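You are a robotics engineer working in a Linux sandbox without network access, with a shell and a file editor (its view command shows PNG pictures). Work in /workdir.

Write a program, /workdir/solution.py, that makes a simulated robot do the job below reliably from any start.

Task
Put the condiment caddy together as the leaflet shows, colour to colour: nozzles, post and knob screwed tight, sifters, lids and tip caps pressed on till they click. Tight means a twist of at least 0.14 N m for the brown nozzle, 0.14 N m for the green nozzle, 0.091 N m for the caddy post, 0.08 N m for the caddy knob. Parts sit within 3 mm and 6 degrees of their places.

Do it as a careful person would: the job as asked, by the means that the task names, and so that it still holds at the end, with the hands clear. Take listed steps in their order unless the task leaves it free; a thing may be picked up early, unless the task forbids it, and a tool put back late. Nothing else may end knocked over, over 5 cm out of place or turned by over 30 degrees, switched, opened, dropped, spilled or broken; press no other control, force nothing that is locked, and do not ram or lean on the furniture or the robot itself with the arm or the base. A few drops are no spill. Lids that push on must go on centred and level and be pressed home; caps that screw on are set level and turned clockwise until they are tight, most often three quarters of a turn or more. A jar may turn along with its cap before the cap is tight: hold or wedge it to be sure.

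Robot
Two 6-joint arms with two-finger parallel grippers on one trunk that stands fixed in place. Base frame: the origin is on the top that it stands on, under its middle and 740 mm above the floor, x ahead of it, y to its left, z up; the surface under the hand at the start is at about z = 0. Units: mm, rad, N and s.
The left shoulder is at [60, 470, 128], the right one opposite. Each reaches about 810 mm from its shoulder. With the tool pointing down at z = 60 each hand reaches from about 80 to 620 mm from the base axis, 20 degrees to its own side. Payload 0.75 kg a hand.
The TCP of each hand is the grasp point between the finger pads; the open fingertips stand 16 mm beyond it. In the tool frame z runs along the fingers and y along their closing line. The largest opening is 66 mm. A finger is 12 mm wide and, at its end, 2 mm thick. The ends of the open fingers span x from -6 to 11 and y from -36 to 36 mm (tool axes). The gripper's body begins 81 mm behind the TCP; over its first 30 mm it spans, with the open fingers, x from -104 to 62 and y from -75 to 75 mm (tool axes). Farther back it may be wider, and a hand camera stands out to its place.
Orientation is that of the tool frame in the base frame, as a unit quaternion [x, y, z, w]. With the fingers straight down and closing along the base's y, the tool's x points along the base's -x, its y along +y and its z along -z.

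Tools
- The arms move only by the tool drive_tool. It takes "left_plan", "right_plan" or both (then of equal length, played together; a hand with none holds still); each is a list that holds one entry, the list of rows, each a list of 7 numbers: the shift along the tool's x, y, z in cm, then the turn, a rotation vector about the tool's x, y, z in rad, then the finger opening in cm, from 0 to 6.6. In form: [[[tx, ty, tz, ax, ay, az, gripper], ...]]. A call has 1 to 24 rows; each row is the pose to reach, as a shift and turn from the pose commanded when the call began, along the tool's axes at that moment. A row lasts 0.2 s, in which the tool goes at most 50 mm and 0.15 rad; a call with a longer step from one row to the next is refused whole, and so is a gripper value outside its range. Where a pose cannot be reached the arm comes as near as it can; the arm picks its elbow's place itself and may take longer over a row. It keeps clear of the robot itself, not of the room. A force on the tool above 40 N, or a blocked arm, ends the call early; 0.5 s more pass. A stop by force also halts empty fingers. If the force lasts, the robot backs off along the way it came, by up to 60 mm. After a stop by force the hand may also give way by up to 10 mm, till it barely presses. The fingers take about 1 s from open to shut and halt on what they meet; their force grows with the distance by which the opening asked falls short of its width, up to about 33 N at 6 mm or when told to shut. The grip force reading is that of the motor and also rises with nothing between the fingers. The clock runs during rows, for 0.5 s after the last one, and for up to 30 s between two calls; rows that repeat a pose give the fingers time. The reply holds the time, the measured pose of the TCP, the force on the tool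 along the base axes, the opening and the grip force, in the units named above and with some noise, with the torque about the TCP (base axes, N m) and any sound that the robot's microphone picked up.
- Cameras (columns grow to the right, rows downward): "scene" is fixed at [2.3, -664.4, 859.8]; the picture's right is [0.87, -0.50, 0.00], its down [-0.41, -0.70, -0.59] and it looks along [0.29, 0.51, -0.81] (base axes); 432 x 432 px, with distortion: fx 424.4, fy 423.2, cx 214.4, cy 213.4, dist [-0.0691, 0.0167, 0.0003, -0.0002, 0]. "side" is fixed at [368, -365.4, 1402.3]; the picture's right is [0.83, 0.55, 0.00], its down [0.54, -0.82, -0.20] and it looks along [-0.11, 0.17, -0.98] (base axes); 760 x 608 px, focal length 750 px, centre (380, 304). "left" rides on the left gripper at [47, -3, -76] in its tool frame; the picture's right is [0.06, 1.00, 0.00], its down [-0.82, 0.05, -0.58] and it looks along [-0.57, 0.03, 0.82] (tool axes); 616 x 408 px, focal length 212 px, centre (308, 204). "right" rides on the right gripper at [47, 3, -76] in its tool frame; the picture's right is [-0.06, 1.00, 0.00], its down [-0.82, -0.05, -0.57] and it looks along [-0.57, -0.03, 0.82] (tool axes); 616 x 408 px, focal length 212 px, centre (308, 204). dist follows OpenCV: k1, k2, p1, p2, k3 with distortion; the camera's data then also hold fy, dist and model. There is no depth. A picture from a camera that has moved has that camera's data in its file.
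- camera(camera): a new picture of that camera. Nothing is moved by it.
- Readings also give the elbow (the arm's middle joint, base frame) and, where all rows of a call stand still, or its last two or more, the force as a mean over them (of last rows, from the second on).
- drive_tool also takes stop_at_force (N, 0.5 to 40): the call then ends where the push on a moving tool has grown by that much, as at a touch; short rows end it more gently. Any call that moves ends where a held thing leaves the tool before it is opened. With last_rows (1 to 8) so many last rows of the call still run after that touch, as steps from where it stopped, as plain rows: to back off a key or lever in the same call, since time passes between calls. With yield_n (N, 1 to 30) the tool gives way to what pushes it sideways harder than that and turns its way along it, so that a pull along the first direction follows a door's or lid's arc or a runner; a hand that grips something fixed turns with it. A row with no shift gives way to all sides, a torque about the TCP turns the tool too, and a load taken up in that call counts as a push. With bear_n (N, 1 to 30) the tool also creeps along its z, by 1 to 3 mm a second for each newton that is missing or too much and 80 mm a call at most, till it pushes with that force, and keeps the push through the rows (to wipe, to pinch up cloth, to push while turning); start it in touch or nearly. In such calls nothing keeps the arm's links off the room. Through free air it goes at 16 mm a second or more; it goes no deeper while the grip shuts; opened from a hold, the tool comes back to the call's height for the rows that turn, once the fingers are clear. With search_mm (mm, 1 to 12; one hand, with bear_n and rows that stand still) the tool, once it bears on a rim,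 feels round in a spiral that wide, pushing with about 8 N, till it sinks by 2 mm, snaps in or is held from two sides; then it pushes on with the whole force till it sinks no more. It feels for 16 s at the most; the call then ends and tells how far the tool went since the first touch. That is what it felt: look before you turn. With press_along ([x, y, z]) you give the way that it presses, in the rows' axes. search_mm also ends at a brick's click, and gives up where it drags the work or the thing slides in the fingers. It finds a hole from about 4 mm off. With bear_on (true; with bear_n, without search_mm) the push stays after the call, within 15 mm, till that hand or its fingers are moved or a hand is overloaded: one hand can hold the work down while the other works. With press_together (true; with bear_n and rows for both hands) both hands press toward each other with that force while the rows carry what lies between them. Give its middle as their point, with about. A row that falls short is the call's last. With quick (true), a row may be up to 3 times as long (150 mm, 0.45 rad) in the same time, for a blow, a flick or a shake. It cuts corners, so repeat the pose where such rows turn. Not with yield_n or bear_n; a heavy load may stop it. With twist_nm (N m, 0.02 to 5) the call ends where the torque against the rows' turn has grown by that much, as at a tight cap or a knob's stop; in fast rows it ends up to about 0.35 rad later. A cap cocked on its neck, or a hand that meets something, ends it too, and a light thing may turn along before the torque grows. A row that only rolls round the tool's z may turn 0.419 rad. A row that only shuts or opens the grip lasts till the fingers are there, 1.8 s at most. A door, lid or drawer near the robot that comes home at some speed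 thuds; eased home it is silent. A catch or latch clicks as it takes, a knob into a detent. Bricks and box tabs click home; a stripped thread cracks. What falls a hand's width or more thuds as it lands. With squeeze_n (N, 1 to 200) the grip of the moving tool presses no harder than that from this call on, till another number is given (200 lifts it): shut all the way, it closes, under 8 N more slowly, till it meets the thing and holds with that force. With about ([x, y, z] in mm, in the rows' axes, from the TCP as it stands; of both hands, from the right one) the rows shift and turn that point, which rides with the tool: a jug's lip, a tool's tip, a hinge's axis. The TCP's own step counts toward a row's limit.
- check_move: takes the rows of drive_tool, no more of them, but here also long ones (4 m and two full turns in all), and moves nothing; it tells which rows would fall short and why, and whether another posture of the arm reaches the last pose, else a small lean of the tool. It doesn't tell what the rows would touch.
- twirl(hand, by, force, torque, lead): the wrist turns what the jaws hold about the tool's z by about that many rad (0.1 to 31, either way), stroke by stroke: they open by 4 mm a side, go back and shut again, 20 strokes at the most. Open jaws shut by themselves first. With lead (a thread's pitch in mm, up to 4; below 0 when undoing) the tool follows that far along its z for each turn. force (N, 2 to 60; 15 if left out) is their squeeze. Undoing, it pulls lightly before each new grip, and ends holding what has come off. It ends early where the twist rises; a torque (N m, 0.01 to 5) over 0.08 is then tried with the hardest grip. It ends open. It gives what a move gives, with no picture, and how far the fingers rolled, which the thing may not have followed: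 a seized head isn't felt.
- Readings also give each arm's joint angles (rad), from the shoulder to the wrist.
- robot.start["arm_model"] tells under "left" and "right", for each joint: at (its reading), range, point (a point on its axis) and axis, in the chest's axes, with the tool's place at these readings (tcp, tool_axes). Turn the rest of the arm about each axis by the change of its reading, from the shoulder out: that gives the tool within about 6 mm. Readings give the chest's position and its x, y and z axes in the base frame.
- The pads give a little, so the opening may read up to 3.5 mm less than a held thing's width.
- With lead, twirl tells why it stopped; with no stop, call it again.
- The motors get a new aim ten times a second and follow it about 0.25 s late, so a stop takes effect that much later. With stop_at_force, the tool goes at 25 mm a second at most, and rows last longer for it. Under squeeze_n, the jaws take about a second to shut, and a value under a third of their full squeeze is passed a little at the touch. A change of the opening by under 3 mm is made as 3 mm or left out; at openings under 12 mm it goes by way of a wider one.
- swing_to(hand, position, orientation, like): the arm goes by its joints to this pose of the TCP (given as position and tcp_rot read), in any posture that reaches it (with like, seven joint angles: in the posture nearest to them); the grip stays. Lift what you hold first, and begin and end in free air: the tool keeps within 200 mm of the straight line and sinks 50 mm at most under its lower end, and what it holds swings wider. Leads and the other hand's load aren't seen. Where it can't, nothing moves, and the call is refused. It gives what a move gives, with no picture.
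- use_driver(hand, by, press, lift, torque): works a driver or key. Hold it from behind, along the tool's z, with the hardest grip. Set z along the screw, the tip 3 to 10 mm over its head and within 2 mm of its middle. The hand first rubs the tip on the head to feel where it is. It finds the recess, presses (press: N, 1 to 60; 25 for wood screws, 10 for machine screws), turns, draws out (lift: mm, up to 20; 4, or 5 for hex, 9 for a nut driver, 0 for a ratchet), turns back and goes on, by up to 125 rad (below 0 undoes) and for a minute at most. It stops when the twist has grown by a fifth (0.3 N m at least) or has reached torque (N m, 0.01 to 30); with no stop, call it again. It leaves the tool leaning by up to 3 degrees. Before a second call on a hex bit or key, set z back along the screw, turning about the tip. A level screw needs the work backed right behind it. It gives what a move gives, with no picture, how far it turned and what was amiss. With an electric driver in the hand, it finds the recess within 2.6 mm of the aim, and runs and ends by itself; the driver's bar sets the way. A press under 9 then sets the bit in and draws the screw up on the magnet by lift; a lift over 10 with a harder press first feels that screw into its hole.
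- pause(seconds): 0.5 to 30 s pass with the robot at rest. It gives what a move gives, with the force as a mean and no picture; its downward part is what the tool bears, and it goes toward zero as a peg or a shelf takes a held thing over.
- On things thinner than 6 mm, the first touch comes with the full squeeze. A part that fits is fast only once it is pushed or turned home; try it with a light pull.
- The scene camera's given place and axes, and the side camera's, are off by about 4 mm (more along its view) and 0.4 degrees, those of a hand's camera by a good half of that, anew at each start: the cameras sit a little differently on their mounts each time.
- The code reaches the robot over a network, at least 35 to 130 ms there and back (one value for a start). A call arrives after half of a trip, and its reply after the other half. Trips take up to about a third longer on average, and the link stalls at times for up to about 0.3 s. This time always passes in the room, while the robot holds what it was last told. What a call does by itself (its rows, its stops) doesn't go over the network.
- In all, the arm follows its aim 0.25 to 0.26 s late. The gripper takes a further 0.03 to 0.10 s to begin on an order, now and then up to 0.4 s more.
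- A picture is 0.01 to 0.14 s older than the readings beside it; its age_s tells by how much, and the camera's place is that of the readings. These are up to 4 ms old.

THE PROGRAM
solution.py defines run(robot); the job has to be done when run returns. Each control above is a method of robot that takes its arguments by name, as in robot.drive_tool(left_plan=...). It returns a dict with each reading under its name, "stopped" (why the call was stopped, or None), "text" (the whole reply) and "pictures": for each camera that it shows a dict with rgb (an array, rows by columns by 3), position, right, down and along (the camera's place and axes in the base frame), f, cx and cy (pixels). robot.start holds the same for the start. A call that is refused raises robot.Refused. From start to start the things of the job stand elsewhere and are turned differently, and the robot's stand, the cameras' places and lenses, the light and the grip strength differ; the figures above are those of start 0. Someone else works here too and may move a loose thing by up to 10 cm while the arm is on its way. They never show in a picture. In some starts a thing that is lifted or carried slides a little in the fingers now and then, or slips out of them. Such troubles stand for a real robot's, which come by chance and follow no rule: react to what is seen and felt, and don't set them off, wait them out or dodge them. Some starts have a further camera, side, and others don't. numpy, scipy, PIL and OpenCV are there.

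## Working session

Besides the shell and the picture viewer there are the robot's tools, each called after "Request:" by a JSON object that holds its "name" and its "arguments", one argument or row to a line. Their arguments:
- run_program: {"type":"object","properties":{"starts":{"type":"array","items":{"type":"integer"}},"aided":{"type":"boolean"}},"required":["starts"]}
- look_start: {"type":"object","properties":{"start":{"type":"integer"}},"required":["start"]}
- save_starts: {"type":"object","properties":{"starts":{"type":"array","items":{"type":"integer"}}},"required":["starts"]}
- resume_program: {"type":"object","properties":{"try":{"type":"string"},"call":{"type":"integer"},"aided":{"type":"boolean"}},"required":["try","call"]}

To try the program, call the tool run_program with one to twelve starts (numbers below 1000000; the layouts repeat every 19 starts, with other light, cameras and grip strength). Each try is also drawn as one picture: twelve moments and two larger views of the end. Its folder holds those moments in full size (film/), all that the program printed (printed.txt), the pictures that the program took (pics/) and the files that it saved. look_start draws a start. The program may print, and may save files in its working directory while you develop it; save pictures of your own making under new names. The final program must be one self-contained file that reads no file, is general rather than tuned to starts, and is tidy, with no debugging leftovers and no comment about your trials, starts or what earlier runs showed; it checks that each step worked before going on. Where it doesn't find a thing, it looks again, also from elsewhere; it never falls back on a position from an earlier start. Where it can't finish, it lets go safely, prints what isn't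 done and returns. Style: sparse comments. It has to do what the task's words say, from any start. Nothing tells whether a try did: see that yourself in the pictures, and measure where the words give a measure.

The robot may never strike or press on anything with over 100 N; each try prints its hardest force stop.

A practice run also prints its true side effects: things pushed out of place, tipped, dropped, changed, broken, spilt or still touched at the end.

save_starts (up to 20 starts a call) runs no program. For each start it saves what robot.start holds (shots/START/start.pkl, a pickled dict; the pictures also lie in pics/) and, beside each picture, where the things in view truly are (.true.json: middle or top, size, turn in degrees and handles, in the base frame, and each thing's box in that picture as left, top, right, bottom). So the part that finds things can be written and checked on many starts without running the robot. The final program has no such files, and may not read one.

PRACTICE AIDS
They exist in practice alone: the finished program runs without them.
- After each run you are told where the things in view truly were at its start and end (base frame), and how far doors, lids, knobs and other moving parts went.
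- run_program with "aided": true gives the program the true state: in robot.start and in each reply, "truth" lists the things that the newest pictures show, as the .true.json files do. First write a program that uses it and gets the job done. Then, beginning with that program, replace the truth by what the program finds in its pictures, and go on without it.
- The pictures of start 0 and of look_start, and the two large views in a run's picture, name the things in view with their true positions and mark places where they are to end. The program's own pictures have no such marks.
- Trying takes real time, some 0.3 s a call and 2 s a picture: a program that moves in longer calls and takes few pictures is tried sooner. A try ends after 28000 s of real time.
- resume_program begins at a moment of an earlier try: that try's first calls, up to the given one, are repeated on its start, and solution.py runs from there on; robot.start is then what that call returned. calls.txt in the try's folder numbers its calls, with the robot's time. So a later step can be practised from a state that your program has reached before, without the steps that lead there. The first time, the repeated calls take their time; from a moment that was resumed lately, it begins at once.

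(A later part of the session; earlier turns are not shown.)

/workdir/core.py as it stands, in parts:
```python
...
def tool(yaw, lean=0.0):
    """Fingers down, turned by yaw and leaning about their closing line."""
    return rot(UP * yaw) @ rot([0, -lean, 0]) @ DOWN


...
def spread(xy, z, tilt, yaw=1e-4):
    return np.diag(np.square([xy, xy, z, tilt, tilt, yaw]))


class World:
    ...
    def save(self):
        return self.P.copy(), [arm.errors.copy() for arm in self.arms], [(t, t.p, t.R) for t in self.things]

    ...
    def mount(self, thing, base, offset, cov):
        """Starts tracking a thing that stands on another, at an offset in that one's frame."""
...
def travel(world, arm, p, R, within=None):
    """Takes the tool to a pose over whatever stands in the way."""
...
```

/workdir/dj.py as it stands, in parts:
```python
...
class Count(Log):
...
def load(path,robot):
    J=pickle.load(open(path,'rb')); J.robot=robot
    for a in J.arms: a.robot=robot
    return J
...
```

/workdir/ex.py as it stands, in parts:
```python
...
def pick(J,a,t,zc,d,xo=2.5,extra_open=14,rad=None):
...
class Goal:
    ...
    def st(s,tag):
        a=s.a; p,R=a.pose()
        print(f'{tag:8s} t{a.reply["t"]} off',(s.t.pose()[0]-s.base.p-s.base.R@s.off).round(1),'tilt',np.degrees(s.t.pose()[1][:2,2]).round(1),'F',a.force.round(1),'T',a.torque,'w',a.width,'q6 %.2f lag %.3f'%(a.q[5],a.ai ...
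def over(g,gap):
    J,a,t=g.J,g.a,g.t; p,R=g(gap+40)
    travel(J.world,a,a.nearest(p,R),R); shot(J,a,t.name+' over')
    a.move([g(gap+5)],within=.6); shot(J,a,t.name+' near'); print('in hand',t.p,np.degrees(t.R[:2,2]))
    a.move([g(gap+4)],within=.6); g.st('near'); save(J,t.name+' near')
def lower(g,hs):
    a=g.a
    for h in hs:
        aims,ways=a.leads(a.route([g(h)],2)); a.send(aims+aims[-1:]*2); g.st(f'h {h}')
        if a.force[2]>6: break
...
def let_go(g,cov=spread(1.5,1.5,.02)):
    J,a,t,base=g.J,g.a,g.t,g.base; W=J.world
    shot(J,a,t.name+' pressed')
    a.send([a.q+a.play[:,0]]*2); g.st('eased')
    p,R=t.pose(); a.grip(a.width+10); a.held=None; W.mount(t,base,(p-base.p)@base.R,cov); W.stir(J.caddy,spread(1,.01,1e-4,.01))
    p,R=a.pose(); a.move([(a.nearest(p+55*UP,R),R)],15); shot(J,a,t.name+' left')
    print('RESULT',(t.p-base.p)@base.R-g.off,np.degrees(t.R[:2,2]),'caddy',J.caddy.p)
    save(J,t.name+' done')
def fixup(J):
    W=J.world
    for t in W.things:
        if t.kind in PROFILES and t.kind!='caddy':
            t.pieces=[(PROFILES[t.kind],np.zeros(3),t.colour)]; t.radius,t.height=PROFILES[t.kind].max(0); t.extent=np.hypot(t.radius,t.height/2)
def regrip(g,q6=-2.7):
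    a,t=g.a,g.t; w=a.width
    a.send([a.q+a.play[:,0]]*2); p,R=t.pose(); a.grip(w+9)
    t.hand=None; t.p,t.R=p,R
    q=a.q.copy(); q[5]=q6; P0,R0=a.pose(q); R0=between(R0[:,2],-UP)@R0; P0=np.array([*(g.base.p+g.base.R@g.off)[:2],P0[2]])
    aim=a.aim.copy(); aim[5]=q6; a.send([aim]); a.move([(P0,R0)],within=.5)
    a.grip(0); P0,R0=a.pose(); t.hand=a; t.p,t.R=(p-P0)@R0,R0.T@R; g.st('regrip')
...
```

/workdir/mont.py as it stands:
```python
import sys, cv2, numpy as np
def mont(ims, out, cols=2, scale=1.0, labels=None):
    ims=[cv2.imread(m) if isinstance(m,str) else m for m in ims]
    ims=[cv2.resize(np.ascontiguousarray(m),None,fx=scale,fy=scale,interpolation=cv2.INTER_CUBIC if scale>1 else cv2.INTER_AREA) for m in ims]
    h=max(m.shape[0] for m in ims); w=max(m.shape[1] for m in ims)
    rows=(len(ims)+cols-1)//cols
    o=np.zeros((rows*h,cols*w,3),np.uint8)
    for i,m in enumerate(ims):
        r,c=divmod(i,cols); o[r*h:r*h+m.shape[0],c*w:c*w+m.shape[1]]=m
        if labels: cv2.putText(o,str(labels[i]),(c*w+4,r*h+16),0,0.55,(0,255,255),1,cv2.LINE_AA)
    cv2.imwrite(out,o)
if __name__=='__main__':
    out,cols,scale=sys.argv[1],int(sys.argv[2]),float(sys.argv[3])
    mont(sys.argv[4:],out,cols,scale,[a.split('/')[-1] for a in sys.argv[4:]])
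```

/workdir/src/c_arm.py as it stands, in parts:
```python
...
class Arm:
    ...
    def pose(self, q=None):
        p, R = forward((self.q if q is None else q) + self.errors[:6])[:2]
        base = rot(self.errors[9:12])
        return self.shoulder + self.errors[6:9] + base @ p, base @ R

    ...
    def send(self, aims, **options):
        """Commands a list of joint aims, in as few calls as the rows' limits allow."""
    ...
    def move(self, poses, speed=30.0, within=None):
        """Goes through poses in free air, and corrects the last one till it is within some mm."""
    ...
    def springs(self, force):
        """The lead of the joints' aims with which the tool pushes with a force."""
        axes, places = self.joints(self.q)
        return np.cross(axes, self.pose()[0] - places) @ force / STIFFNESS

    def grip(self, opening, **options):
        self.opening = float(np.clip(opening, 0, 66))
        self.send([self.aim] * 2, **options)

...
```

Request:
{"name": "resume_program", "arguments": {
  "try": "015_start0",
  "call": 406
}}

```text
start 0: the program ran to its end; ended at 549 s after 86 calls; force stops 0; side effects: caddy post is still touched; picture: runs/016_start0/film.png
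truly, at the start (base frame, mm): condiment caddy middle [364.0, -138.0, 16.0], turned -100.0 degrees; blue salt shaker middle [424.0, 240.0, 38.0], turned -102.0 degrees; grey pepper shaker middle [424.0, -380.0, 38.0], turned -78.0 degrees; brown soy sauce cruet middle [424.0, -450.0, 59.0], turned -114.0 degrees; red chilli shaker middle [415.0, 171.0, 38.0], turned -122.0 degrees; yellow garlic shaker middle [350.0, -520.0, 38.0], turned -78.0 degrees; green vinegar cruet middle [380.0, 89.0, 59.0], turned 111.0 degrees; blue sifter middle [284.0, -396.0, 11.0], turned 34.0 degrees; blue shaker lid middle [265.0, 101.0, 14.0], turned -26.0 degrees; grey sifter middle [276.0, 170.0, 11.0], turned 90.0 degrees; grey shaker lid middle [346.0, -293.0, 14.0], turned 167.0 degrees; brown nozzle middle [276.0, 30.0, 22.0], turned 90.0 degrees; brown tip cap middle [276.0, -450.0, 17.0], turned 90.0 degrees; red sifter middle [350.0, -450.0, 11.0], turned 90.0 degrees; red shaker lid middle [267.0, -317.0, 14.0], turned 165.0 degrees; yellow sifter middle [360.0, 17.0, 11.0], turned 141.0 degrees
truly, at the end (base frame, mm): condiment caddy middle [363.0, -138.0, 16.0], turned -100.0 degrees; blue salt shaker middle [424.0, 240.0, 38.0], turned -102.0 degrees; grey pepper shaker middle [307.0, -157.0, 50.0], turned -138.0 degrees; brown soy sauce cruet middle [409.0, -178.0, 71.0], turned 120.0 degrees; red chilli shaker middle [415.0, 171.0, 38.0], turned -122.0 degrees; yellow garlic shaker middle [373.0, -79.0, 50.0], turned -75.0 degrees; green vinegar cruet middle [380.0, 89.0, 59.0], turned 111.0 degrees; blue sifter middle [283.0, -396.0, 11.0], turned 34.0 degrees; blue shaker lid middle [265.0, 101.0, 14.0], turned -26.0 degrees; grey sifter middle [276.0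, 170.0, 11.0], turned 90.0 degrees; grey shaker lid middle [307.0, -157.0, 84.0], turned 62.0 degrees; brown nozzle middle [409.0, -178.0, 132.0], turned 9.0 degrees; brown tip cap middle [409.0, -178.0, 142.0], turned 90.0 degrees; red sifter middle [347.0, -517.0, 11.0], turned 158.0 degrees; red shaker lid middle [266.0, -318.0, 14.0], turned 165.0 degrees; yellow sifter middle [373.0, -79.0, 81.0], turned 35.0 degrees
[ 0.7 -0.7 13.1] tilt [-0.1  0.1] F [-2.8 -3.4 -0.9] T [ 0.03  0.05 -0.04] w 13.8 q6 -2.57 lag -0.003
checkpoint post near call 473
h 11     t527.4 off [ 1.5  0.5 11.8] tilt [-0.3 -0.1] F [0.3 0.9 0.9] T [-0.05  0.02  0.01] w 13.8 q6 -2.57 lag -0.003
h 9      t528.8 off [ 0.3 -0.4  8.7] tilt [-0.  0.] F [0.5 1.1 0.8] T [-0.05  0.02  0.01] w 13.8 q6 -2.57 lag -0.002
h 7      t529.9 off [1.  0.1 7.3] tilt [-0.3 -0.1] F [0.4 0.7 0.8] T [-0.04  0.   -0.02] w 13.8 q6 -2.57 lag -0.003
h 5      t531.3 off [ 0.4 -0.5  5.6] tilt [-0.2 -0. ] F [0.8 1.  0.9] T [ 0.03 -0.06 -0.01] w 13.8 q6 -2.57 lag -0.003
h 3      t532.6 off [-0.1 -0.4  4.2] tilt [0.1 0. ] F [-0.2  0.4  4.4] T [-0.06  0.01 -0.02] w 13.8 q6 -2.58 lag -0.002
h 1      t534.0 off [0.4 0.1 4.1] tilt [-0.1 -0.1] F [ 0.5 -0.4  9.2] T [-0.2   0.09 -0.06] w 13.8 q6 -2.57 lag -0.003
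checkpoint post on call 479
roll 1   t535.4 off [ 0.1 -0.3  4.1] tilt [-0.1 -0. ] F [1.8 0.6 5.2] T [-0.06  0.1   0.03] w 13.8 q6 -2.16 lag 0.006
roll 2   t536.5 off [ 0.2 -0.3  4. ] tilt [-0.1  0. ] F [1.  1.5 5.9] T [-0.1   0.1   0.06] w 13.8 q6 -1.75 lag 0.009
roll 3   t537.7 off [ 0.1 -0.2  3.9] tilt [-0.  -0.1] F [1.2 1.2 6.5] T [-0.08  0.15  0.04] w 13.8 q6 -1.33 lag 0.008
roll 4   t538.9 off [ 0.1 -0.4  3.9] tilt [-0. -0.] F [ 0.4 -0.7  1.4] T [ 0.1  -0.18  0.05] w 13.8 q6 -0.91 lag 0.011
roll 5   t540.0 off [ 0.3 -0.3  3.8] tilt [-0. -0.] F [2.  1.2 6.7] T [-0.06  0.13  0.04] w 13.8 q6 -0.48 lag 0.006
roll 6   t541.2 off [ 0.2 -0.6  3.7] tilt [-0.  0.] F [ 0.  -0.4  3.5] T [ 0.11 -0.16  0.1 ] w 13.8 q6 -0.07 lag 0.013
roll 7   t542.4 off [ 0.  -0.7  3.5] tilt [-0.   0.1] F [1.4 1.8 6.9] T [-0.12  0.1   0.05] w 13.8 q6 0.35 lag 0.011
roll 8   t543.5 off [-0.  -0.4  3.4] tilt [-0.  -0.1] F [1.4 0.9 7.5] T [-0.13  0.06  0.08] w 13.8 q6 0.77 lag 0.009
roll 9   t544.9 off [-0.4 -0.5  3.3] tilt [ 0.1 -0. ] F [1.1 1.1 4.1] T [-0.09  0.09  0.05] w 13.8 q6 1.19 lag 0.011
roll 10  t546.2 off [-0.2 -0.5  3.2] tilt [ 0. -0.] F [ 0.5 -0.9  4.9] T [-0.08  0.02  0.06] w 13.8 q6 1.61 lag 0.014
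roll 11  t547.3 off [-0.2 -0.1  3.1] tilt [ 0.  -0.2] F [1.8 1.1 8.1] T [-0.04  0.06  0.04] w 13.8 q6 2.03 lag 0.009
roll 12  t548.6 off [-0.3 -0.4  3.1] tilt [ 0. -0.] F [1.1 0.6 6.2] T [-0.1   0.07  0.07] w 13.8 q6 2.45 lag 0.011
  seen post1 rolled {'caddy': 0.75, 'yellow sifter': 0.64, 'brown cruet': 0.36, 'post': 0.34, 'green nozzle': 0.8, 'grey lid': 0.56, 'blue sifter': 0.79, 'red sifter': 0.77, 'grey shaker': 0.45}
checkpoint post1 call 492
```

```bash
cd /workdir && cut -c1-190 runs/016_start0/printed.txt | head -42
```

```text
pick brown tip cap 12.0 0.0
  seen brown tip cap hover {'tray': 0.98, 'red lid': 0.73, 'blue sifter': 0.69, 'brown tip cap': 0.56}
  seen brown tip cap low {'tray': 0.98, 'red lid': 0.75, 'blue sifter': 0.66, 'brown tip cap': 0.56}
down           t465.7 [ 275.4 -450.4   23.8] tilt [-0.3  0.1] F [-2.8  0.1 -0.4] T [ 0.    0.   -0.01] w 32.3 0.0
[ 276.1  -450.41   24.05]
shut           t466.9 [ 275.8 -450.7   24. ] tilt [-0.3 -0.1] F [-2.2 -0.1 -0.1] T [0.01 0.   0.05] w 17.5 33.0
[ 2.14  0.   19.92] [ 0.01 -0.   -1.  ]
  seen brown tip cap held {'tray': 0.98, 'red lid': 0.71, 'blue sifter': 0.68, 'brown tip cap': 0.77}
in hand [ 1.38 -0.06 19.89] [-0.18 -0.08]
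place 9.92104186516703 0.0
  seen brown tip cap over {'caddy': 0.65, 'tray': 0.95, 'brown tip cap': 0.78, 'yellow sifter': 0.59, 'yellow shaker': 0.38, 'green nozzle': 0.65, 'green cruet': 0.82, 'brown nozzle': 0.32, 
  seen brown tip cap near {'caddy': 0.64, 'tray': 0.94, 'brown tip cap': 0.55, 'yellow sifter': 0.5, 'yellow shaker': 0.37, 'brown cruet': 0.44, 'green nozzle': 0.69, 'brown nozzle': 0.29, '
in hand [ 1.4  -0.06 19.92] [-0.33 -0.07]
near     t480.4 off [-0.3  0.2 23.4] tilt [-0.3  0.4] F [4.3 3.6 1. ] T [-0.01  0.03  0.  ] w 17.5 q6 0.70 lag 0.002
checkpoint brown tip cap near call 433
h 17     t482.2 off [-0.6  0.3 17.6] tilt [-0.3  0.2] F [3.4 3.3 1. ] T [-0.04  0.01 -0.03] w 17.5 q6 0.70 lag 0.003
h 14     t483.6 off [-0.7  1.1 13.4] tilt [-0.3 -0. ] F [0.6 1.1 1.4] T [-0.05  0.03 -0.05] w 17.5 q6 0.70 lag 0.002
h 11     t484.9 off [-0.2  0.4 10.8] tilt [-0.3  0.1] F [0.2 0.  0.9] T [-0.01  0.06 -0.04] w 17.5 q6 0.70 lag 0.003
h 8      t486.3 off [-0.3  0.2  8.3] tilt [-0.3  0.1] F [0.6 0.6 1.6] T [-0.03  0.06 -0.05] w 17.5 q6 0.70 lag 0.003
h 6      t487.7 off [-0.4 -0.1  6.8] tilt [-0.3  0.1] F [0.7 0.6 1.5] T [ 0.01  0.05 -0.03] w 17.5 q6 0.70 lag 0.003
h 4      t489.0 off [-0.5 -0.4  4.6] tilt [-0.3  0.1] F [0.4 0.6 1.3] T [ 0.    0.04 -0.03] w 17.5 q6 0.70 lag 0.004
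h 2      t490.4 off [-0.1  0.1  2.2] tilt [-0.3  0.1] F [0.3 0.4 1.2] T [-0.01  0.06 -0.04] w 17.5 q6 0.70 lag 0.003
h 0      t491.8 off [ 0.  -0.1  0.2] tilt [-0.3  0.1] F [0.8 0.5 1.4] T [-0.02  0.05 -0.05] w 17.5 q6 0.69 lag 0.006
h -2     t493.1 off [ 0.4 -0.4 -0.5] tilt [-0.3  0.2] F [-1.1 -0.1  2.8] T [-0.03  0.06  0.06] w 17.5 q6 0.69 lag 0.014
F 4      t494.3 off [ 0.3 -0.2 -0.9] tilt [-0.3  0.2] F [0.7 0.6 8.4] T [-0.06  0.07  0.07] w 17.5 q6 0.70 lag 0.013
F 8      t495.4 off [-0.9 -0.6 -2. ] tilt [-0.1  0.3] F [-1.1 -0.5 10.9] T [0.05 0.03 0.05] w 17.5 q6 0.70 lag 0.011 heard: snap
F 12     t496.6 off [-0.8 -0.5 -2.1] tilt [-0.1  0.2] F [ 0.   0.4 16.1] T [0.06 0.07 0.04] w 17.5 q6 0.70 lag 0.010
F 16     t497.8 off [-0.4 -0.5 -2.3] tilt [-0.2  0.1] F [ 1.5  0.9 21.1] T [-0.06  0.21  0.03] w 17.5 q6 0.70 lag 0.010
F 20     t498.9 off [-0.8 -0.8 -2.5] tilt [-0.2  0.1] F [ 0.9  0.4 23. ] T [0.02 0.03 0.05] w 17.5 q6 0.70 lag 0.010
  seen brown tip cap pressed {'caddy': 0.61, 'tray': 0.95, 'brown tip cap': 0.68, 'yellow sifter': 0.5, 'yellow shaker': 0.3, 'brown cruet': 0.43, 'green nozzle': 0.68, 'brown nozzle': 0.21,
eased    t500.1 off [-0.7 -0.8 -1.9] tilt [-0.2  0.1] F [-0.2  0.6  0.8] T [ 0.   -0.02  0.02] w 17.5 q6 0.70 lag 0.006
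  seen brown tip cap left {'caddy': 0.7, 'tray': 0.96, 'green nozzle': 0.74, 'green cruet': 0.77, 'post': 0.63, 'yellow sifter': 0.58, 'yellow shaker': 0.41, 'brown cruet': 0.57, 'brown nozz
RESULT [ 0.76  0.04 -1.46] [0.04 0.42] caddy [ 359.56 -137.16   -0.09]
checkpoint brown tip cap done call 452
pick post 12.0 0.0
  seen post hover {'caddy': 0.62, 'tray': 0.97, 'yellow sifter': 0.45, 'brown cruet': 0.43, 'green nozzle': 0.69, 'post': 0.63, 'brown nozzle': 0.39, 'red sifter': 0.76, 'brown tip cap': 0.7
  seen post low {'caddy': 0.58, 'tray': 0.98, 'brown cruet': 0.43, 'green nozzle': 0.61, 'post': 0.6, 'brown nozzle': 0.44, 'brown tip cap': 0.7, 'red sifter': 0.76}
down           t507.7 [ 421.4 -309.4  139.2] tilt [0.3 0. ] F [0.2 0.9 1.7] T [ 0.01  0.07 -0.02] w 27.5 0.2
[ 421.35 -309.21  139.04]
shut           t508.9 [ 421.6 -309.7  139. ] tilt [0.  0.3] F [0.2 0.5 3.6] T [-0.06  0.01 -0.05] w 13.8 32.9
[  0.28  -0.   134.98] [ 0.    0.01 -1.  ]
  seen post held {'caddy': 0.59, 'tray': 0.9, 'brown cruet': 0.38, 'green nozzle': 0.62, 'brown nozzle': 0.48, 'brown tip cap': 0.69, 'red sifter': 0.75, 'post': 0.68}
```

```bash
cd /workdir/runs/016_start0 && python3 ../../mont.py ../../v/a.png 2 0.75 "brown tip cap low.png" "brown tip cap near.png" "brown tip cap left.png" "post held.png" "post near.png" "post1 rolled.png"; cd /workdir; cat > solution.py <<'E'
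import sys; sys.path.insert(0,'/workdir')
from ex import *
def run(robot):
    robot=Count(robot); robot.n=492; J=load('/workdir/runs/016_start0/post1.ck',robot); W=J.world; L,R=J.arms; P=J.parts; fixup(J); a=R
    t=P['post','steel']; g=Goal(J,R,t,J.caddy,DECK*UP,-2.7)
    for k in range(5):
        regrip(g); save(J,f'grip{k}'); aim=a.q+a.play[:,0]+a.springs(-7*UP); aim[5]=a.aim[5]; a.send([aim]*2)
        for j in range(13):
            a.send([aim+np.eye(6)[5]*.42*(j+i/3) for i in (1,2,3)])
            if j%4==0 or a.torque[2]>.12: g.st(f'{k} {j}')
            if a.aim[5]-a.q[5]>.024: g.st('END'); save(J,'end'); return
E
```

```text
(no output)
```

View /workdir/v/a.png

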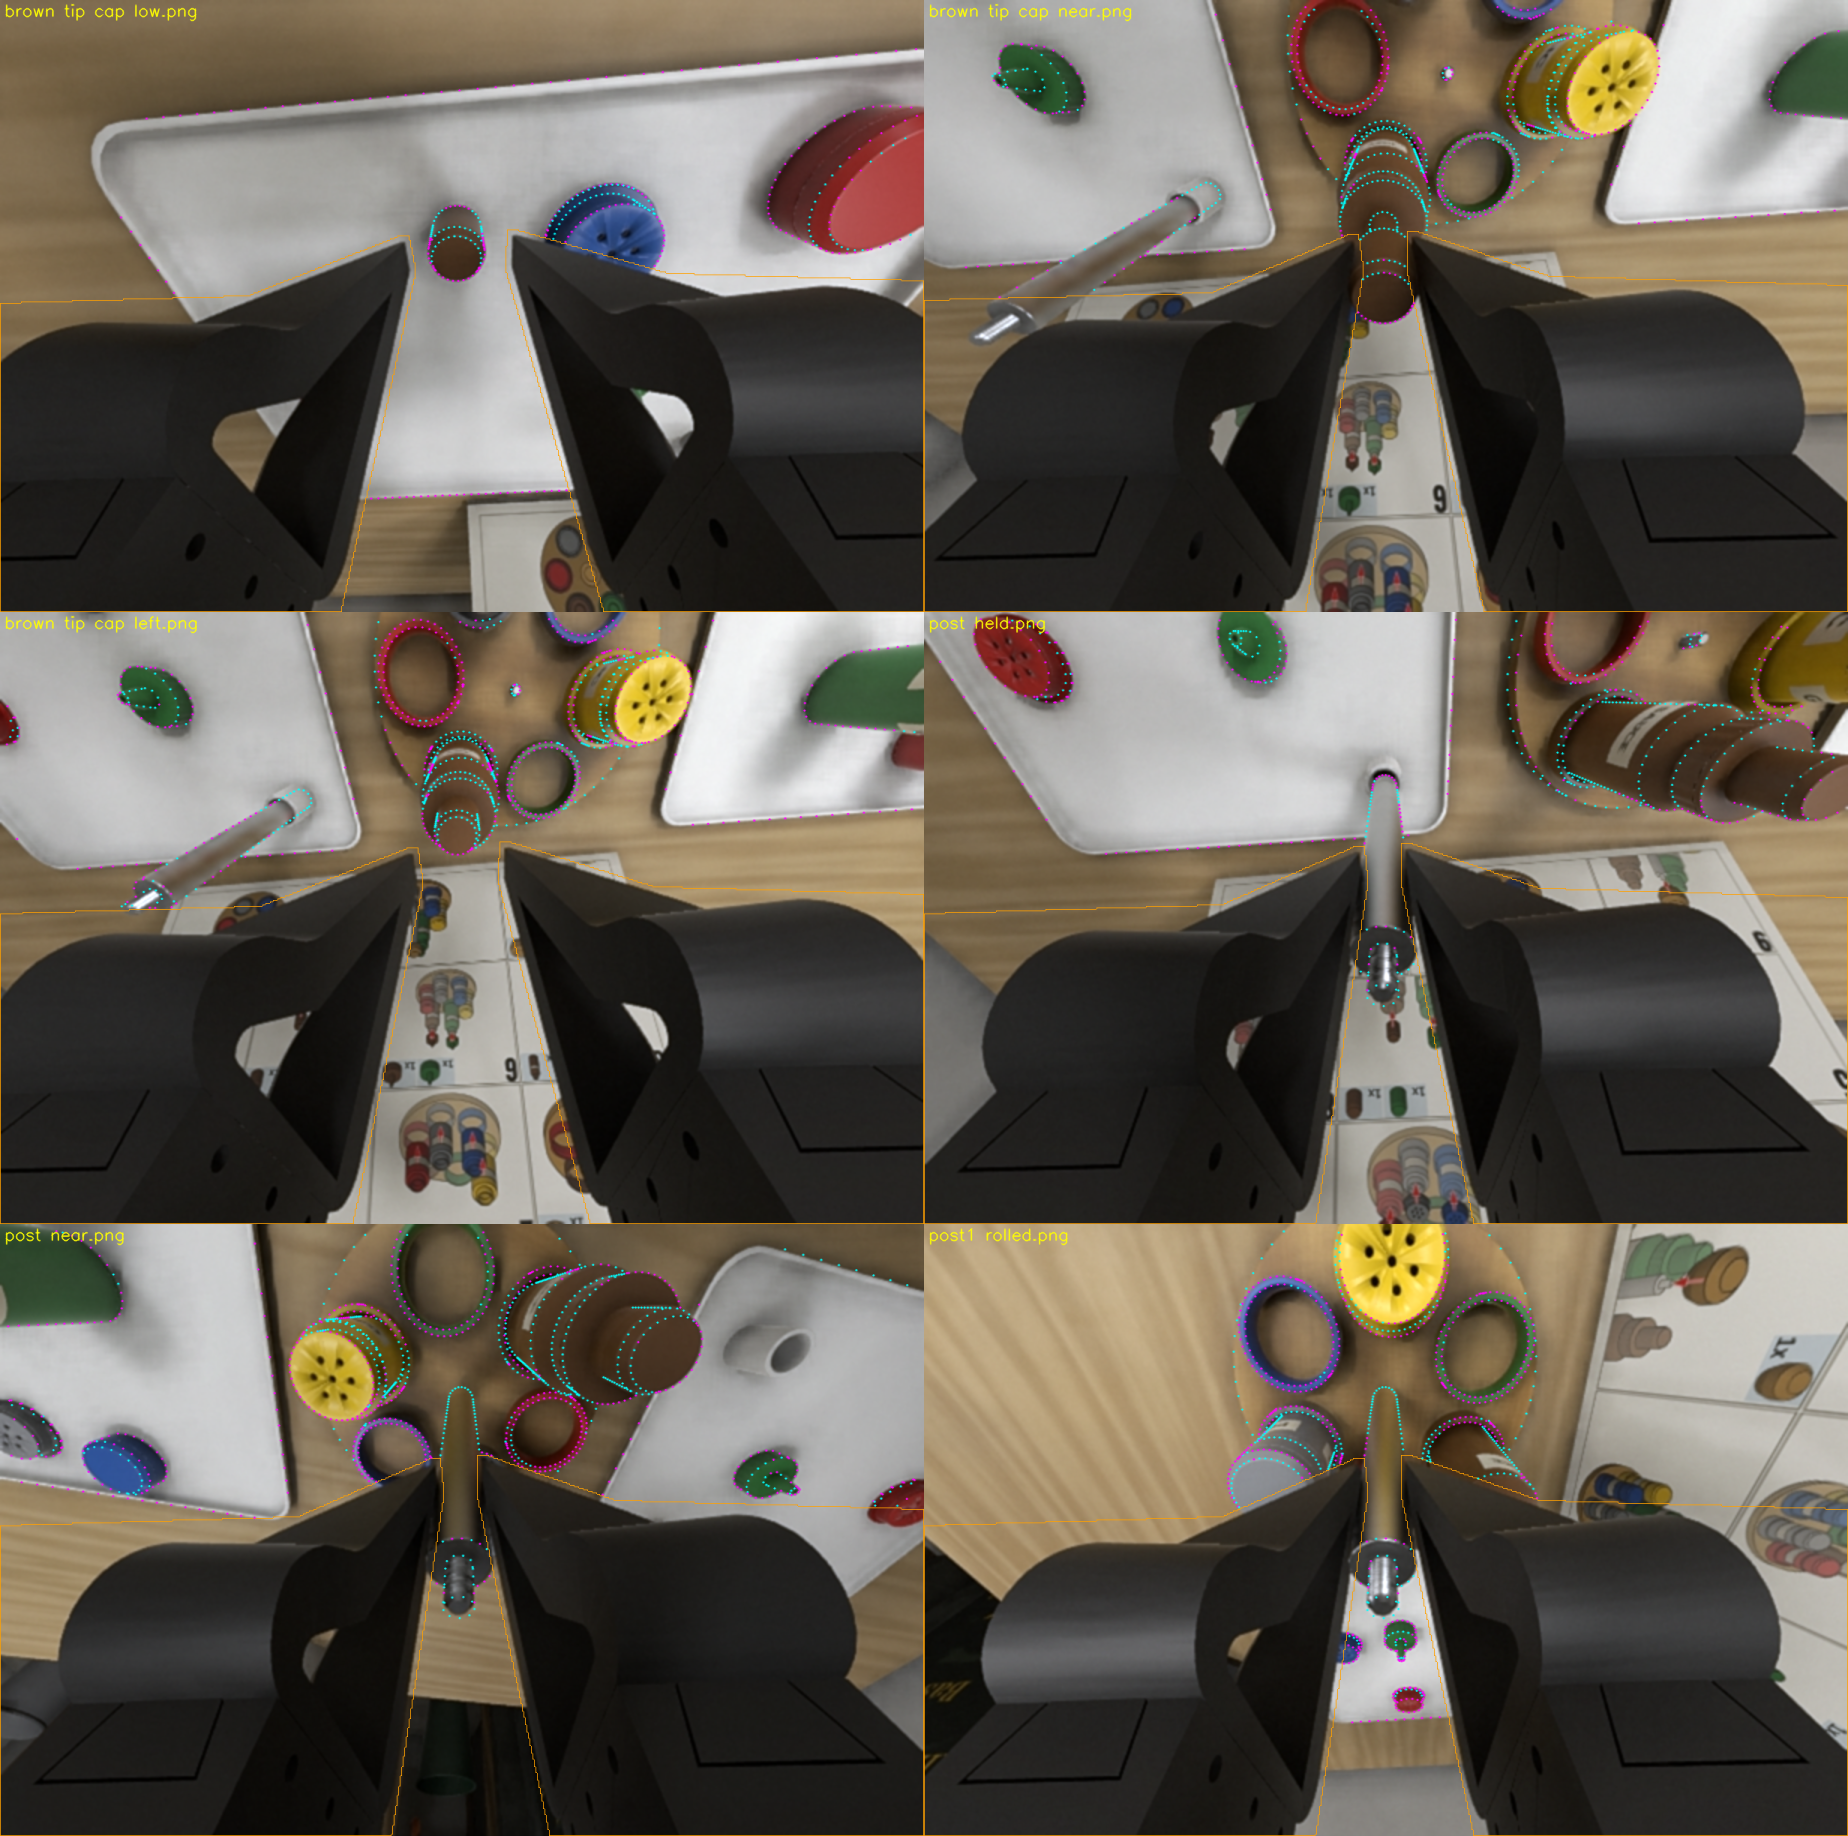

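Request:
{"name": "resume_program", "arguments": {
  "try": "016_start0",
  "call": 492
}}

```text
start 0: the program ran to its end; ended at 646 s after 82 calls; force stops 0; side effects: caddy post is still touched; picture: runs/017_start0/film.png
truly, at the start (base frame, mm): condiment caddy middle [364.0, -138.0, 16.0], turned -100.0 degrees; blue salt shaker middle [424.0, 240.0, 38.0], turned -102.0 degrees; grey pepper shaker middle [424.0, -380.0, 38.0], turned -78.0 degrees; brown soy sauce cruet middle [424.0, -450.0, 59.0], turned -114.0 degrees; red chilli shaker middle [415.0, 171.0, 38.0], turned -122.0 degrees; yellow garlic shaker middle [350.0, -520.0, 38.0], turned -78.0 degrees; green vinegar cruet middle [380.0, 89.0, 59.0], turned 111.0 degrees; blue sifter middle [284.0, -396.0, 11.0], turned 34.0 degrees; blue shaker lid middle [265.0, 101.0, 14.0], turned -26.0 degrees; grey sifter middle [276.0, 170.0, 11.0], turned 90.0 degrees; grey shaker lid middle [346.0, -293.0, 14.0], turned 167.0 degrees; brown nozzle middle [276.0, 30.0, 22.0], turned 90.0 degrees; brown tip cap middle [276.0, -450.0, 17.0], turned 90.0 degrees; red sifter middle [350.0, -450.0, 11.0], turned 90.0 degrees; red shaker lid middle [267.0, -317.0, 14.0], turned 165.0 degrees; yellow sifter middle [360.0, 17.0, 11.0], turned 141.0 degrees
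truly, at the end (base frame, mm): condiment caddy middle [362.0, -138.0, 16.0], turned -100.0 degrees; blue salt shaker middle [424.0, 240.0, 38.0], turned -102.0 degrees; grey pepper shaker middle [307.0, -158.0, 50.0], turned -138.0 degrees; brown soy sauce cruet middle [408.0, -178.0, 71.0], turned 121.0 degrees; red chilli shaker middle [415.0, 171.0, 38.0], turned -122.0 degrees; yellow garlic shaker middle [372.0, -80.0, 50.0], turned -74.0 degrees; green vinegar cruet middle [380.0, 89.0, 59.0], turned 111.0 degrees; blue sifter middle [283.0, -396.0, 11.0], turned 34.0 degrees; blue shaker lid middle [265.0, 101.0, 14.0], turned -26.0 degrees; grey sifter middle [276.0, 170.0, 11.0], turned 90.0 degrees; grey shaker lid middle [306.0, -158.0, 84.0], turned 63.0 degrees; brown nozzle middle [408.0, -178.0, 132.0], turned 9.0 degrees; brown tip cap middle [408.0, -178.0, 142.0], turned 90.0 degrees; red sifter middle [347.0, -517.0, 11.0], turned 158.0 degrees; red shaker lid middle [266.0, -318.0, 14.0], turned 165.0 degrees; yellow sifter middle [372.0, -80.0, 81.0], turned 36.0 degrees
003976166 -2.8797932657906435
regrip   t558.9 off [-0.3 -0.2  3.5] tilt [ 0.1 -0.1] F [ 2.2  2.9 -0.2] T [-0.03 -0.03 -0.02] w 13.6 q6 -2.70 lag 0.001
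checkpoint grip0 call 501
0 0      t561.0 off [-0.4 -0.4  3.3] tilt [ 0. -0.] F [0.3 1.  3.4] T [-0.02  0.05  0.07] w 13.6 q6 -2.29 lag 0.010
0 4      t565.7 off [-0.4 -0.5  3. ] tilt [0.1 0.1] F [1.  1.7 3.7] T [-0.06  0.11  0.05] w 13.6 q6 -0.61 lag 0.011
0 8      t570.3 off [-0.6 -0.9  2.7] tilt [0.3 0.1] F [2.2 1.3 4.7] T [-0.04  0.13  0.06] w 13.6 q6 1.07 lag 0.012
0 12     t575.0 off [-0.7 -0.4  2.4] tilt [ 0.3 -0.1] F [0.6 0.6 3.4] T [ 0.06 -0.04  0.03] w 13.6 q6 2.75 lag 0.013
regrip   t585.8 off [-2.1 -1.5  2.6] tilt [0.5 0.1] F [-1.4 -0.9  1. ] T [-0.02 -0.09 -0.04] w 13.8 q6 -2.70 lag 0.002
checkpoint grip1 call 524
1 0      t587.9 off [-2.4 -1.   2.5] tilt [0.6 0. ] F [1.2 0.7 8.3] T [-0.05  0.03  0.06] w 13.8 q6 -2.29 lag 0.012
1 4      t592.5 off [-2.  -1.1  2.2] tilt [0.5 0.1] F [-2.  -0.9  4.1] T [ 0.1  -0.13  0.07] w 13.8 q6 -0.61 lag 0.010
1 8      t597.2 off [-1.6 -1.2  1.9] tilt [0.4 0.1] F [-0.7  0.9  2. ] T [0.09 0.01 0.07] w 13.8 q6 1.06 lag 0.016
1 12     t601.9 off [-1.8 -1.5  1.6] tilt [0.3 0.2] F [1.2 1.8 4.4] T [-0.09  0.12  0.03] w 13.8 q6 2.75 lag 0.013
regrip   t609.3 off [-1.9 -1.3  1.7] tilt [0.4 0.1] F [-0.2 -1.2 -0.1] T [ 0.03  0.04 -0.02] w 13.6 q6 -2.70 lag -0.002
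checkpoint grip2 call 543
2 0      t611.4 off [-2.  -0.6  1.8] tilt [ 0.3 -0.1] F [-0.7 -1.5  5.8] T [0.11 0.04 0.08] w 13.8 q6 -2.29 lag 0.014
2 4      t616.2 off [-0.3 -0.2  1.3] tilt [-0.3  0.1] F [-1.8 -2.4  7.3] T [ 0.02 -0.04  0.09] w 13.6 q6 -0.62 lag 0.015
2 8      t620.9 off [ 0.3 -2.2  1.2] tilt [-0.2  0.7] F [-2.1 -1.2  2.3] T [0.16 0.09 0.03] w 13.6 q6 1.06 lag 0.018
2 12     t625.5 off [-1.6 -2.5  0.8] tilt [0.4 0.5] F [1.5 1.1 5.1] T [0.03 0.15 0.09] w 13.6 q6 2.74 lag 0.018
regrip   t634.5 off [-1.5 -2.6  0.9] tilt [0.3 0.5] F [0.4 0.6 0.1] T [-0.01 -0.13 -0.01] w 13.8 q6 -2.70 lag 0.008
checkpoint grip3 call 564
3 0      t636.6 off [-2.1 -2.3  0.7] tilt [0.5 0.4] F [1.6 1.  6.8] T [-0.06  0.09  0.07] w 13.8 q6 -2.29 lag 0.018
3 4      t641.3 off [-3.4 -0.7  0.4] tilt [ 1. -0.] F [-2.8 -2.1  2.7] T [ 0.1  -0.16  0.04] w 13.6 q6 -0.61 lag 0.016
3 8      t645.9 off [-1.5  0.3  0.1] tilt [ 0.4 -0.3] F [-1.7 -0.9  1.6] T [0.02 0.03 0.17] w 13.6 q6 1.06 lag 0.026
END      t645.9 off [-1.5  0.3  0.1] tilt [ 0.4 -0.3] F [-1.7 -0.9  1.6] T [0.02 0.03 0.17] w 13.6 q6 1.06 lag 0.026
checkpoint end call 574
```

```bash
cd /workdir && cat > solution.py <<'E'
import sys; sys.path.insert(0,'/workdir')
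from ex import *
def run(robot):
    robot=Count(robot); robot.n=574; J=load('/workdir/runs/017_start0/end.ck',robot); W=J.world; L,R=J.arms; P=J.parts; fixup(J); a=R
    t=P['post','steel']; g=Goal(J,R,t,J.caddy,DECK*UP,-2.7)
    for j in range(10):
        a.send([a.aim+np.eye(6)[5]*.06]); g.st(f'more {j}')
    let_go(g,spread(.5,.3,.003)); W.mount(t,J.caddy,DECK*UP,spread(.2,.3,.002))
    travel(W,R,np.array([240,-430,250.]),tool(0))
    k=P['knob','wood']; pick(J,L,k,20,4,0)
    table=types.SimpleNamespace(p=np.array([190,0,0.]),R=EYE)
    g=Goal(J,L,k,table,np.zeros(3)); over(g,2); lower(g,[0,-1.5]); p,Rk=k.pose(); L.grip(50); L.held=None; W.put(k,p*[1,1,0],EYE,spread(1.5,.1,.002))
    p,Rr=L.pose(); L.move([(p+60*UP,Rr)]); travel(W,L,np.array([240,430,250.]),tool(0))
    pick(J,R,k,20,4,0)
    g=Goal(J,R,k,t,155*UP,-2.7); over(g,13); lower(g,[12,10,8,6,4,2,0]); save(J,'knob on')
    for n in range(6):
        if n: regrip(g)
        save(J,f'grip{n}'); aim=a.q+a.play[:,0]+a.springs(-7*UP); aim[5]=a.aim[5]; a.send([aim]*2)
        for j in range(13):
            a.send([aim+np.eye(6)[5]*.42*(j+i/2) for i in (1,2)])
            if j%6==0 or a.torque[2]>.12: g.st(f'{n} {j}')
            if a.aim[5]-a.q[5]>.024: g.st('END'); save(J,'end'); return
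E
```

```text
(no output)
```

Request:
{"name": "resume_program", "arguments": {
  "try": "017_start0",
  "call": 574
}}

```text
start 0: the program ran to its end; ended at 748 s after 96 calls; force stops 0; side effects: caddy knob is still touched; picture: runs/018_start0/film.png
truly, at the start (base frame, mm): condiment caddy middle [364.0, -138.0, 16.0], turned -100.0 degrees; blue salt shaker middle [424.0, 240.0, 38.0], turned -102.0 degrees; grey pepper shaker middle [424.0, -380.0, 38.0], turned -78.0 degrees; brown soy sauce cruet middle [424.0, -450.0, 59.0], turned -114.0 degrees; red chilli shaker middle [415.0, 171.0, 38.0], turned -122.0 degrees; yellow garlic shaker middle [350.0, -520.0, 38.0], turned -78.0 degrees; green vinegar cruet middle [380.0, 89.0, 59.0], turned 111.0 degrees; blue sifter middle [284.0, -396.0, 11.0], turned 34.0 degrees; blue shaker lid middle [265.0, 101.0, 14.0], turned -26.0 degrees; grey sifter middle [276.0, 170.0, 11.0], turned 90.0 degrees; grey shaker lid middle [346.0, -293.0, 14.0], turned 167.0 degrees; brown nozzle middle [276.0, 30.0, 22.0], turned 90.0 degrees; brown tip cap middle [276.0, -450.0, 17.0], turned 90.0 degrees; red sifter middle [350.0, -450.0, 11.0], turned 90.0 degrees; red shaker lid middle [267.0, -317.0, 14.0], turned 165.0 degrees; yellow sifter middle [360.0, 17.0, 11.0], turned 141.0 degrees
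truly, at the end (base frame, mm): condiment caddy middle [362.0, -139.0, 16.0], turned -100.0 degrees; blue salt shaker middle [424.0, 240.0, 38.0], turned -102.0 degrees; grey pepper shaker middle [306.0, -158.0, 50.0], turned -138.0 degrees; brown soy sauce cruet middle [408.0, -178.0, 71.0], turned 121.0 degrees; red chilli shaker middle [415.0, 171.0, 38.0], turned -122.0 degrees; yellow garlic shaker middle [372.0, -80.0, 50.0], turned -75.0 degrees; green vinegar cruet middle [380.0, 89.0, 59.0], turned 111.0 degrees; blue sifter middle [283.0, -396.0, 11.0], turned 34.0 degrees; blue shaker lid middle [265.0, 101.0, 14.0], turned -26.0 degrees; grey sifter middle [276.0, 170.0, 11.0], turned 90.0 degrees; grey shaker lid middle [306.0, -158.0, 84.0], turned 62.0 degrees; brown nozzle middle [408.0, -178.0, 132.0], turned 9.0 degrees; brown tip cap middle [408.0, -178.0, 142.0], turned 90.0 degrees; red sifter middle [347.0, -517.0, 11.0], turned 158.0 degrees; red shaker lid middle [266.0, -318.0, 14.0], turned 165.0 degrees; yellow sifter middle [372.0, -80.0, 81.0], turned 36.0 degrees
 0.15 -0.   24.31] [ 0.  0. -1.]
  seen knob held {'caddy': 0.66, 'tray': 0.92, 'yellow sifter': 0.56, 'knob': 0.69}
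in hand [-0.11 -0.15 23.88] [0.24 0.18]
place 11.87089538477828 -2.8797932657906435
  seen knob over {'caddy': 0.69, 'tray': 0.97, 'knob': 0.57, 'yellow sifter': 0.64, 'yellow shaker': 0.64, 'brown nozzle': 0.59, 'green nozzle': 0.73, 'brown cruet': 0.46, 'green cruet': 0.52, 'blue sifter': 0.71, 'brown tip cap': 0.44, 'blue lid': 0.8, 'post': 0.25, 'grey sifter': 0.74, 'red sifter': 0.73}
  seen knob near {'caddy': 0.7, 'tray': 0.96, 'knob': 0.54, 'yellow sifter': 0.63, 'yellow shaker': 0.51, 'brown nozzle': 0.57, 'brown cruet': 0.46, 'green nozzle': 0.76, 'brown tip cap': 0.54, 'green cruet': 0.62, 'post': 0.1, 'blue lid': 0.74, 'grey sifter': 0.74, 'red sifter': 0.73}
in hand [-0.1  -0.12 23.9 ] [ 0.22 -0.03]
near     t714.4 off [-0.5  0.3 16.8] tilt [-0. -0.] F [-2.7 -3.8 -1.9] T [0.01 0.03 0.02] w 34.3 q6 -2.57 lag 0.008
checkpoint knob near call 640
h 12     t715.9 off [ 0.7 -0.1 11.5] tilt [-0. -0.] F [0.1 0.7 1.2] T [-0.05  0.03  0.02] w 34.3 q6 -2.57 lag 0.009
h 10     t717.1 off [ 0.5 -0.3  8.8] tilt [0.2 0.2] F [0.5 0.2 1.3] T [-0.02  0.03  0.05] w 34.3 q6 -2.57 lag 0.009
h 8      t718.3 off [ 0.2 -0.1  7.1] tilt [0.  0.2] F [ 3.6  3.6 -0. ] T [0.02 0.04 0.05] w 34.3 q6 -2.57 lag 0.007
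h 6      t719.4 off [ 0.1 -0.2  7.1] tilt [-0.1  0.1] F [4.4 3.5 1.2] T [-0.02  0.06  0.04] w 34.3 q6 -2.57 lag 0.007
h 4      t720.8 off [ 0.2 -0.3  7.1] tilt [-0.4 -0.2] F [4.2 3.6 2.8] T [-0.22 -0.03 -0.06] w 34.3 q6 -2.57 lag 0.005
h 2      t722.4 off [0.7 0.1 6.9] tilt [-0.5 -0.3] F [ 1.   0.6 10.7] T [-0.1   0.05 -0.04] w 34.3 q6 -2.57 lag 0.001
checkpoint knob on call 646
checkpoint grip0 call 646
0 0      t724.3 off [ 0.5 -0.4  6.9] tilt [-0.5 -0.2] F [1.5 2.  7.5] T [-0.27  0.05  0.07] w 34.3 q6 -2.17 lag 0.019
0 6      t730.3 off [ 0.3 -0.8  6.3] tilt [-0.9 -0.3] F [0.3 1.2 5. ] T [-0.19 -0.09  0.04] w 34.3 q6 0.35 lag 0.016
0 12     t736.1 off [ 0.  -0.4  6. ] tilt [-0.6 -0.1] F [1.4 0.6 2.7] T [-0.1  -0.04  0.07] w 34.3 q6 2.87 lag 0.018
regrip   t744.5 off [ 0.  -0.4  6.1] tilt [-0.6 -0.1] F [-3.4 -3.6 -0.5] T [ 0.01 -0.03  0.  ] w 34.7 q6 -2.70 lag 0.004
checkpoint grip1 call 666
1 0      t746.5 off [-0.1 -0.4  6. ] tilt [-0.5  0.1] F [1.5 1.2 6.3] T [-0.07  0.03  0.06] w 34.7 q6 -2.30 lag 0.020
END      t748.4 off [ 0.  -0.6  5.8] tilt [-0.2  0.6] F [1.1 0.2 2.5] T [ 0.13 -0.18  0.05] w 34.7 q6 -1.47 lag 0.025
checkpoint end call 670
```

```bash
cd /workdir && cut -c1-170 runs/018_start0/printed.txt | head -56
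```

```text
place 11.878284157369928 -2.8797932657906435
more 0   t646.7 off [-1.5  0.5 -0. ] tilt [ 0.4 -0.3] F [-1.  -0.2  3.5] T [0.02 0.08 0.21] w 13.6 q6 1.13 lag 0.019
more 1   t647.5 off [-1.4  0.5 -0. ] tilt [ 0.3 -0.3] F [-0.9 -0.1  2.7] T [ 0.05 -0.03  0.24] w 13.6 q6 1.18 lag 0.024
more 2   t648.2 off [-1.2  0.4 -0.1] tilt [ 0.3 -0.3] F [-0.9 -1.5  2.9] T [0.   0.03 0.2 ] w 13.6 q6 1.24 lag 0.025
more 3   t649.0 off [-1.2  0.  -0.1] tilt [ 0.2 -0.1] F [-1.  -0.2  2.3] T [ 0.   -0.04  0.25] w 13.6 q6 1.30 lag 0.025
more 4   t649.8 off [-1.7  0.6 -0.2] tilt [ 0.4 -0.3] F [-0.7  0.4  1.2] T [0.   0.01 0.29] w 13.6 q6 1.37 lag 0.020
more 5   t650.7 off [-1.6  0.3 -0.1] tilt [ 0.3 -0.2] F [-0.4 -0.5  2.2] T [ 0.   -0.02  0.27] w 13.8 q6 1.43 lag 0.021
more 6   t651.5 off [-1.3  0.4 -0.2] tilt [ 0.3 -0.3] F [-0.3 -0.7  2.4] T [ 0.02 -0.02  0.19] w 13.8 q6 1.48 lag 0.023
more 7   t652.2 off [-0.9  0.1 -0.2] tilt [ 0.1 -0.1] F [-1.1 -1.1  2.8] T [ 0.04 -0.08  0.18] w 13.8 q6 1.55 lag 0.020
more 8   t653.0 off [-1.1  0.  -0.3] tilt [ 0.2 -0.1] F [-0.8 -0.3  2.2] T [ 0.02 -0.02  0.12] w 13.8 q6 1.61 lag 0.020
more 9   t653.8 off [-1.3  0.1 -0.3] tilt [ 0.3 -0.2] F [-1.   0.8  2.7] T [ 0.   -0.04  0.1 ] w 13.6 q6 1.66 lag 0.023
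  seen post pressed {'caddy': 0.73, 'yellow sifter': 0.61, 'yellow shaker': 0.4, 'red lid': 0.77, 'grey lid': 0.47, 'post': 0.32, 'brown tip cap': 0.66, 'grey shaker': 0.
eased    t655.0 off [-0.9  0.2 -0.2] tilt [ 0.1 -0.1] F [-1.3 -0.5 -3. ] T [ 0.12 -0.06  0.  ] w 13.6 q6 1.67 lag 0.004
  seen post left {'caddy': 0.75, 'red lid': 0.78, 'yellow sifter': 0.62, 'yellow shaker': 0.53, 'brown nozzle': 0.48, 'grey lid': 0.53, 'brown tip cap': 0.63, 'post': 0.3
RESULT [-0.04 -0.96 -0.15] [-0.01  0.01] caddy [ 358.66 -137.48   -0.09]
checkpoint post done call 589
pick knob 12.0 0.0
  seen knob hover {'tray': 0.93, 'blue lid': 0.64, 'grey sifter': 0.69, 'red shaker': 0.54, 'yellow lid': 0.73, 'knob': 0.77, 'blue shaker': 0.61}
  seen knob low {'tray': 0.95, 'blue lid': 0.73, 'grey sifter': 0.65, 'red shaker': 0.55, 'yellow lid': 0.69, 'knob': 0.75, 'blue shaker': 0.6}
down           t668.7 [270.2 240.2  27.4] tilt [0.1 0.2] F [ 1.7 -1.7 -0.9] T [-0.02 -0.01 -0.03] w 50.0 0.1
[269.88 240.15  27.97]
shut           t670.0 [269.7 239.8  27.2] tilt [0.2 0.2] F [ 1.4 -1.3  0.4] T [-0.01  0.    0.01] w 34.3 33.0
[-0.07  0.   23.27] [-0.  0. -1.]
  seen knob held {'tray': 0.94, 'blue lid': 0.68, 'grey sifter': 0.66, 'red shaker': 0.64, 'yellow lid': 0.67, 'blue shaker': 0.61, 'knob': 0.57}
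in hand [-0.24 -0.03 22.81] [0.18 0.2 ]
place 12.0 0.0
  seen knob over {'caddy': 0.35, 'tray': 0.68, 'knob': 0.68, 'green cruet': 0.54}
  seen knob near {'caddy': 0.29, 'tray': 0.8, 'knob': 0.51}
in hand [-0.18 -0.06 22.78] [0.28 0.13]
near     t680.5 off [0.4 0.3 5.7] tilt [-0.1 -0.1] F [-1.8  1.2 -2.3] T [ 0.    0.01 -0.01] w 34.3 q6 -1.31 lag 0.003
checkpoint knob near call 612
h 0      t682.1 off [ 0.6 -0.4 -0.2] tilt [0. 0.] F [ 0.3 -0.7  1.2] T [ 0.07  0.01 -0.02] w 34.3 q6 -1.31 lag 0.000
h -1.5   t683.2 off [ 0.5 -0.1 -0.5] tilt [ 0.  -0.1] F [0.2 0.1 0.9] T [ 0.03  0.02 -0.04] w 34.3 q6 -1.31 lag -0.003
pick knob 12.0 0.0
  seen knob hover {'caddy': 0.65, 'tray': 0.89, 'yellow sifter': 0.66, 'yellow shaker': 0.52, 'green cruet': 0.76, 'knob': 0.63}
  seen knob low {'caddy': 0.69, 'tray': 0.91, 'yellow sifter': 0.53, 'yellow shaker': 0.63, 'green cruet': 0.86, 'knob': 0.61}
down           t698.1 [192.7   0.3  24.6] tilt [-0.1  0.2] F [-1.2  1.   1.4] T [-0.04  0.01  0.09] w 49.6 0.1
[192.62  -0.17  24.02]
shut           t699.4 [192.8  -0.1  24.3] tilt [-0.1  0.1] F [-0.1 -0.1  2.7] T [ 0.01 -0.03  0.02] w 34.3 33.2
[ 0.15 -0.   24.31] [ 0.  0. -1.]
  seen knob held {'caddy': 0.66, 'tray': 0.92, 'yellow sifter': 0.56, 'knob': 0.69}
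in hand [-0.11 -0.15 23.88] [0.24 0.18]
place 11.87089538477828 -2.8797932657906435
  seen knob over {'caddy': 0.69, 'tray': 0.97, 'knob': 0.57, 'yellow sifter': 0.64, 'yellow shaker': 0.64, 'brown nozzle': 0.59, 'green nozzle': 0.73, 'brown cruet': 0.46
  seen knob near {'caddy': 0.7, 'tray': 0.96, 'knob': 0.54, 'yellow sifter': 0.63, 'yellow shaker': 0.51, 'brown nozzle': 0.57, 'brown cruet': 0.46, 'green nozzle': 0.76,
in hand [-0.1  -0.12 23.9 ] [ 0.22 -0.03]
near     t714.4 off [-0.5  0.3 16.8] tilt [-0. -0.] F [-2.7 -3.8 -1.9] T [0.01 0.03 0.02] w 34.3 q6 -2.57 lag 0.008
checkpoint knob near call 640
h 12     t715.9 off [ 0.7 -0.1 11.5] tilt [-0. -0.] F [0.1 0.7 1.2] T [-0.05  0.03  0.02] w 34.3 q6 -2.57 lag 0.009
h 10     t717.1 off [ 0.5 -0.3  8.8] tilt [0.2 0.2] F [0.5 0.2 1.3] T [-0.02  0.03  0.05] w 34.3 q6 -2.57 lag 0.009
h 8      t718.3 off [ 0.2 -0.1  7.1] tilt [0.  0.2] F [ 3.6  3.6 -0. ] T [0.02 0.04 0.05] w 34.3 q6 -2.57 lag 0.007
h 6      t719.4 off [ 0.1 -0.2  7.1] tilt [-0.1  0.1] F [4.4 3.5 1.2] T [-0.02  0.06  0.04] w 34.3 q6 -2.57 lag 0.007
h 4      t720.8 off [ 0.2 -0.3  7.1] tilt [-0.4 -0.2] F [4.2 3.6 2.8] T [-0.22 -0.03 -0.06] w 34.3 q6 -2.57 lag 0.005
h 2      t722.4 off [0.7 0.1 6.9] tilt [-0.5 -0.3] F [ 1.   0.6 10.7] T [-0.1   0.05 -0.04] w 34.3 q6 -2.57 lag 0.001
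checkpoint knob on call 646
checkpoint grip0 call 646
```

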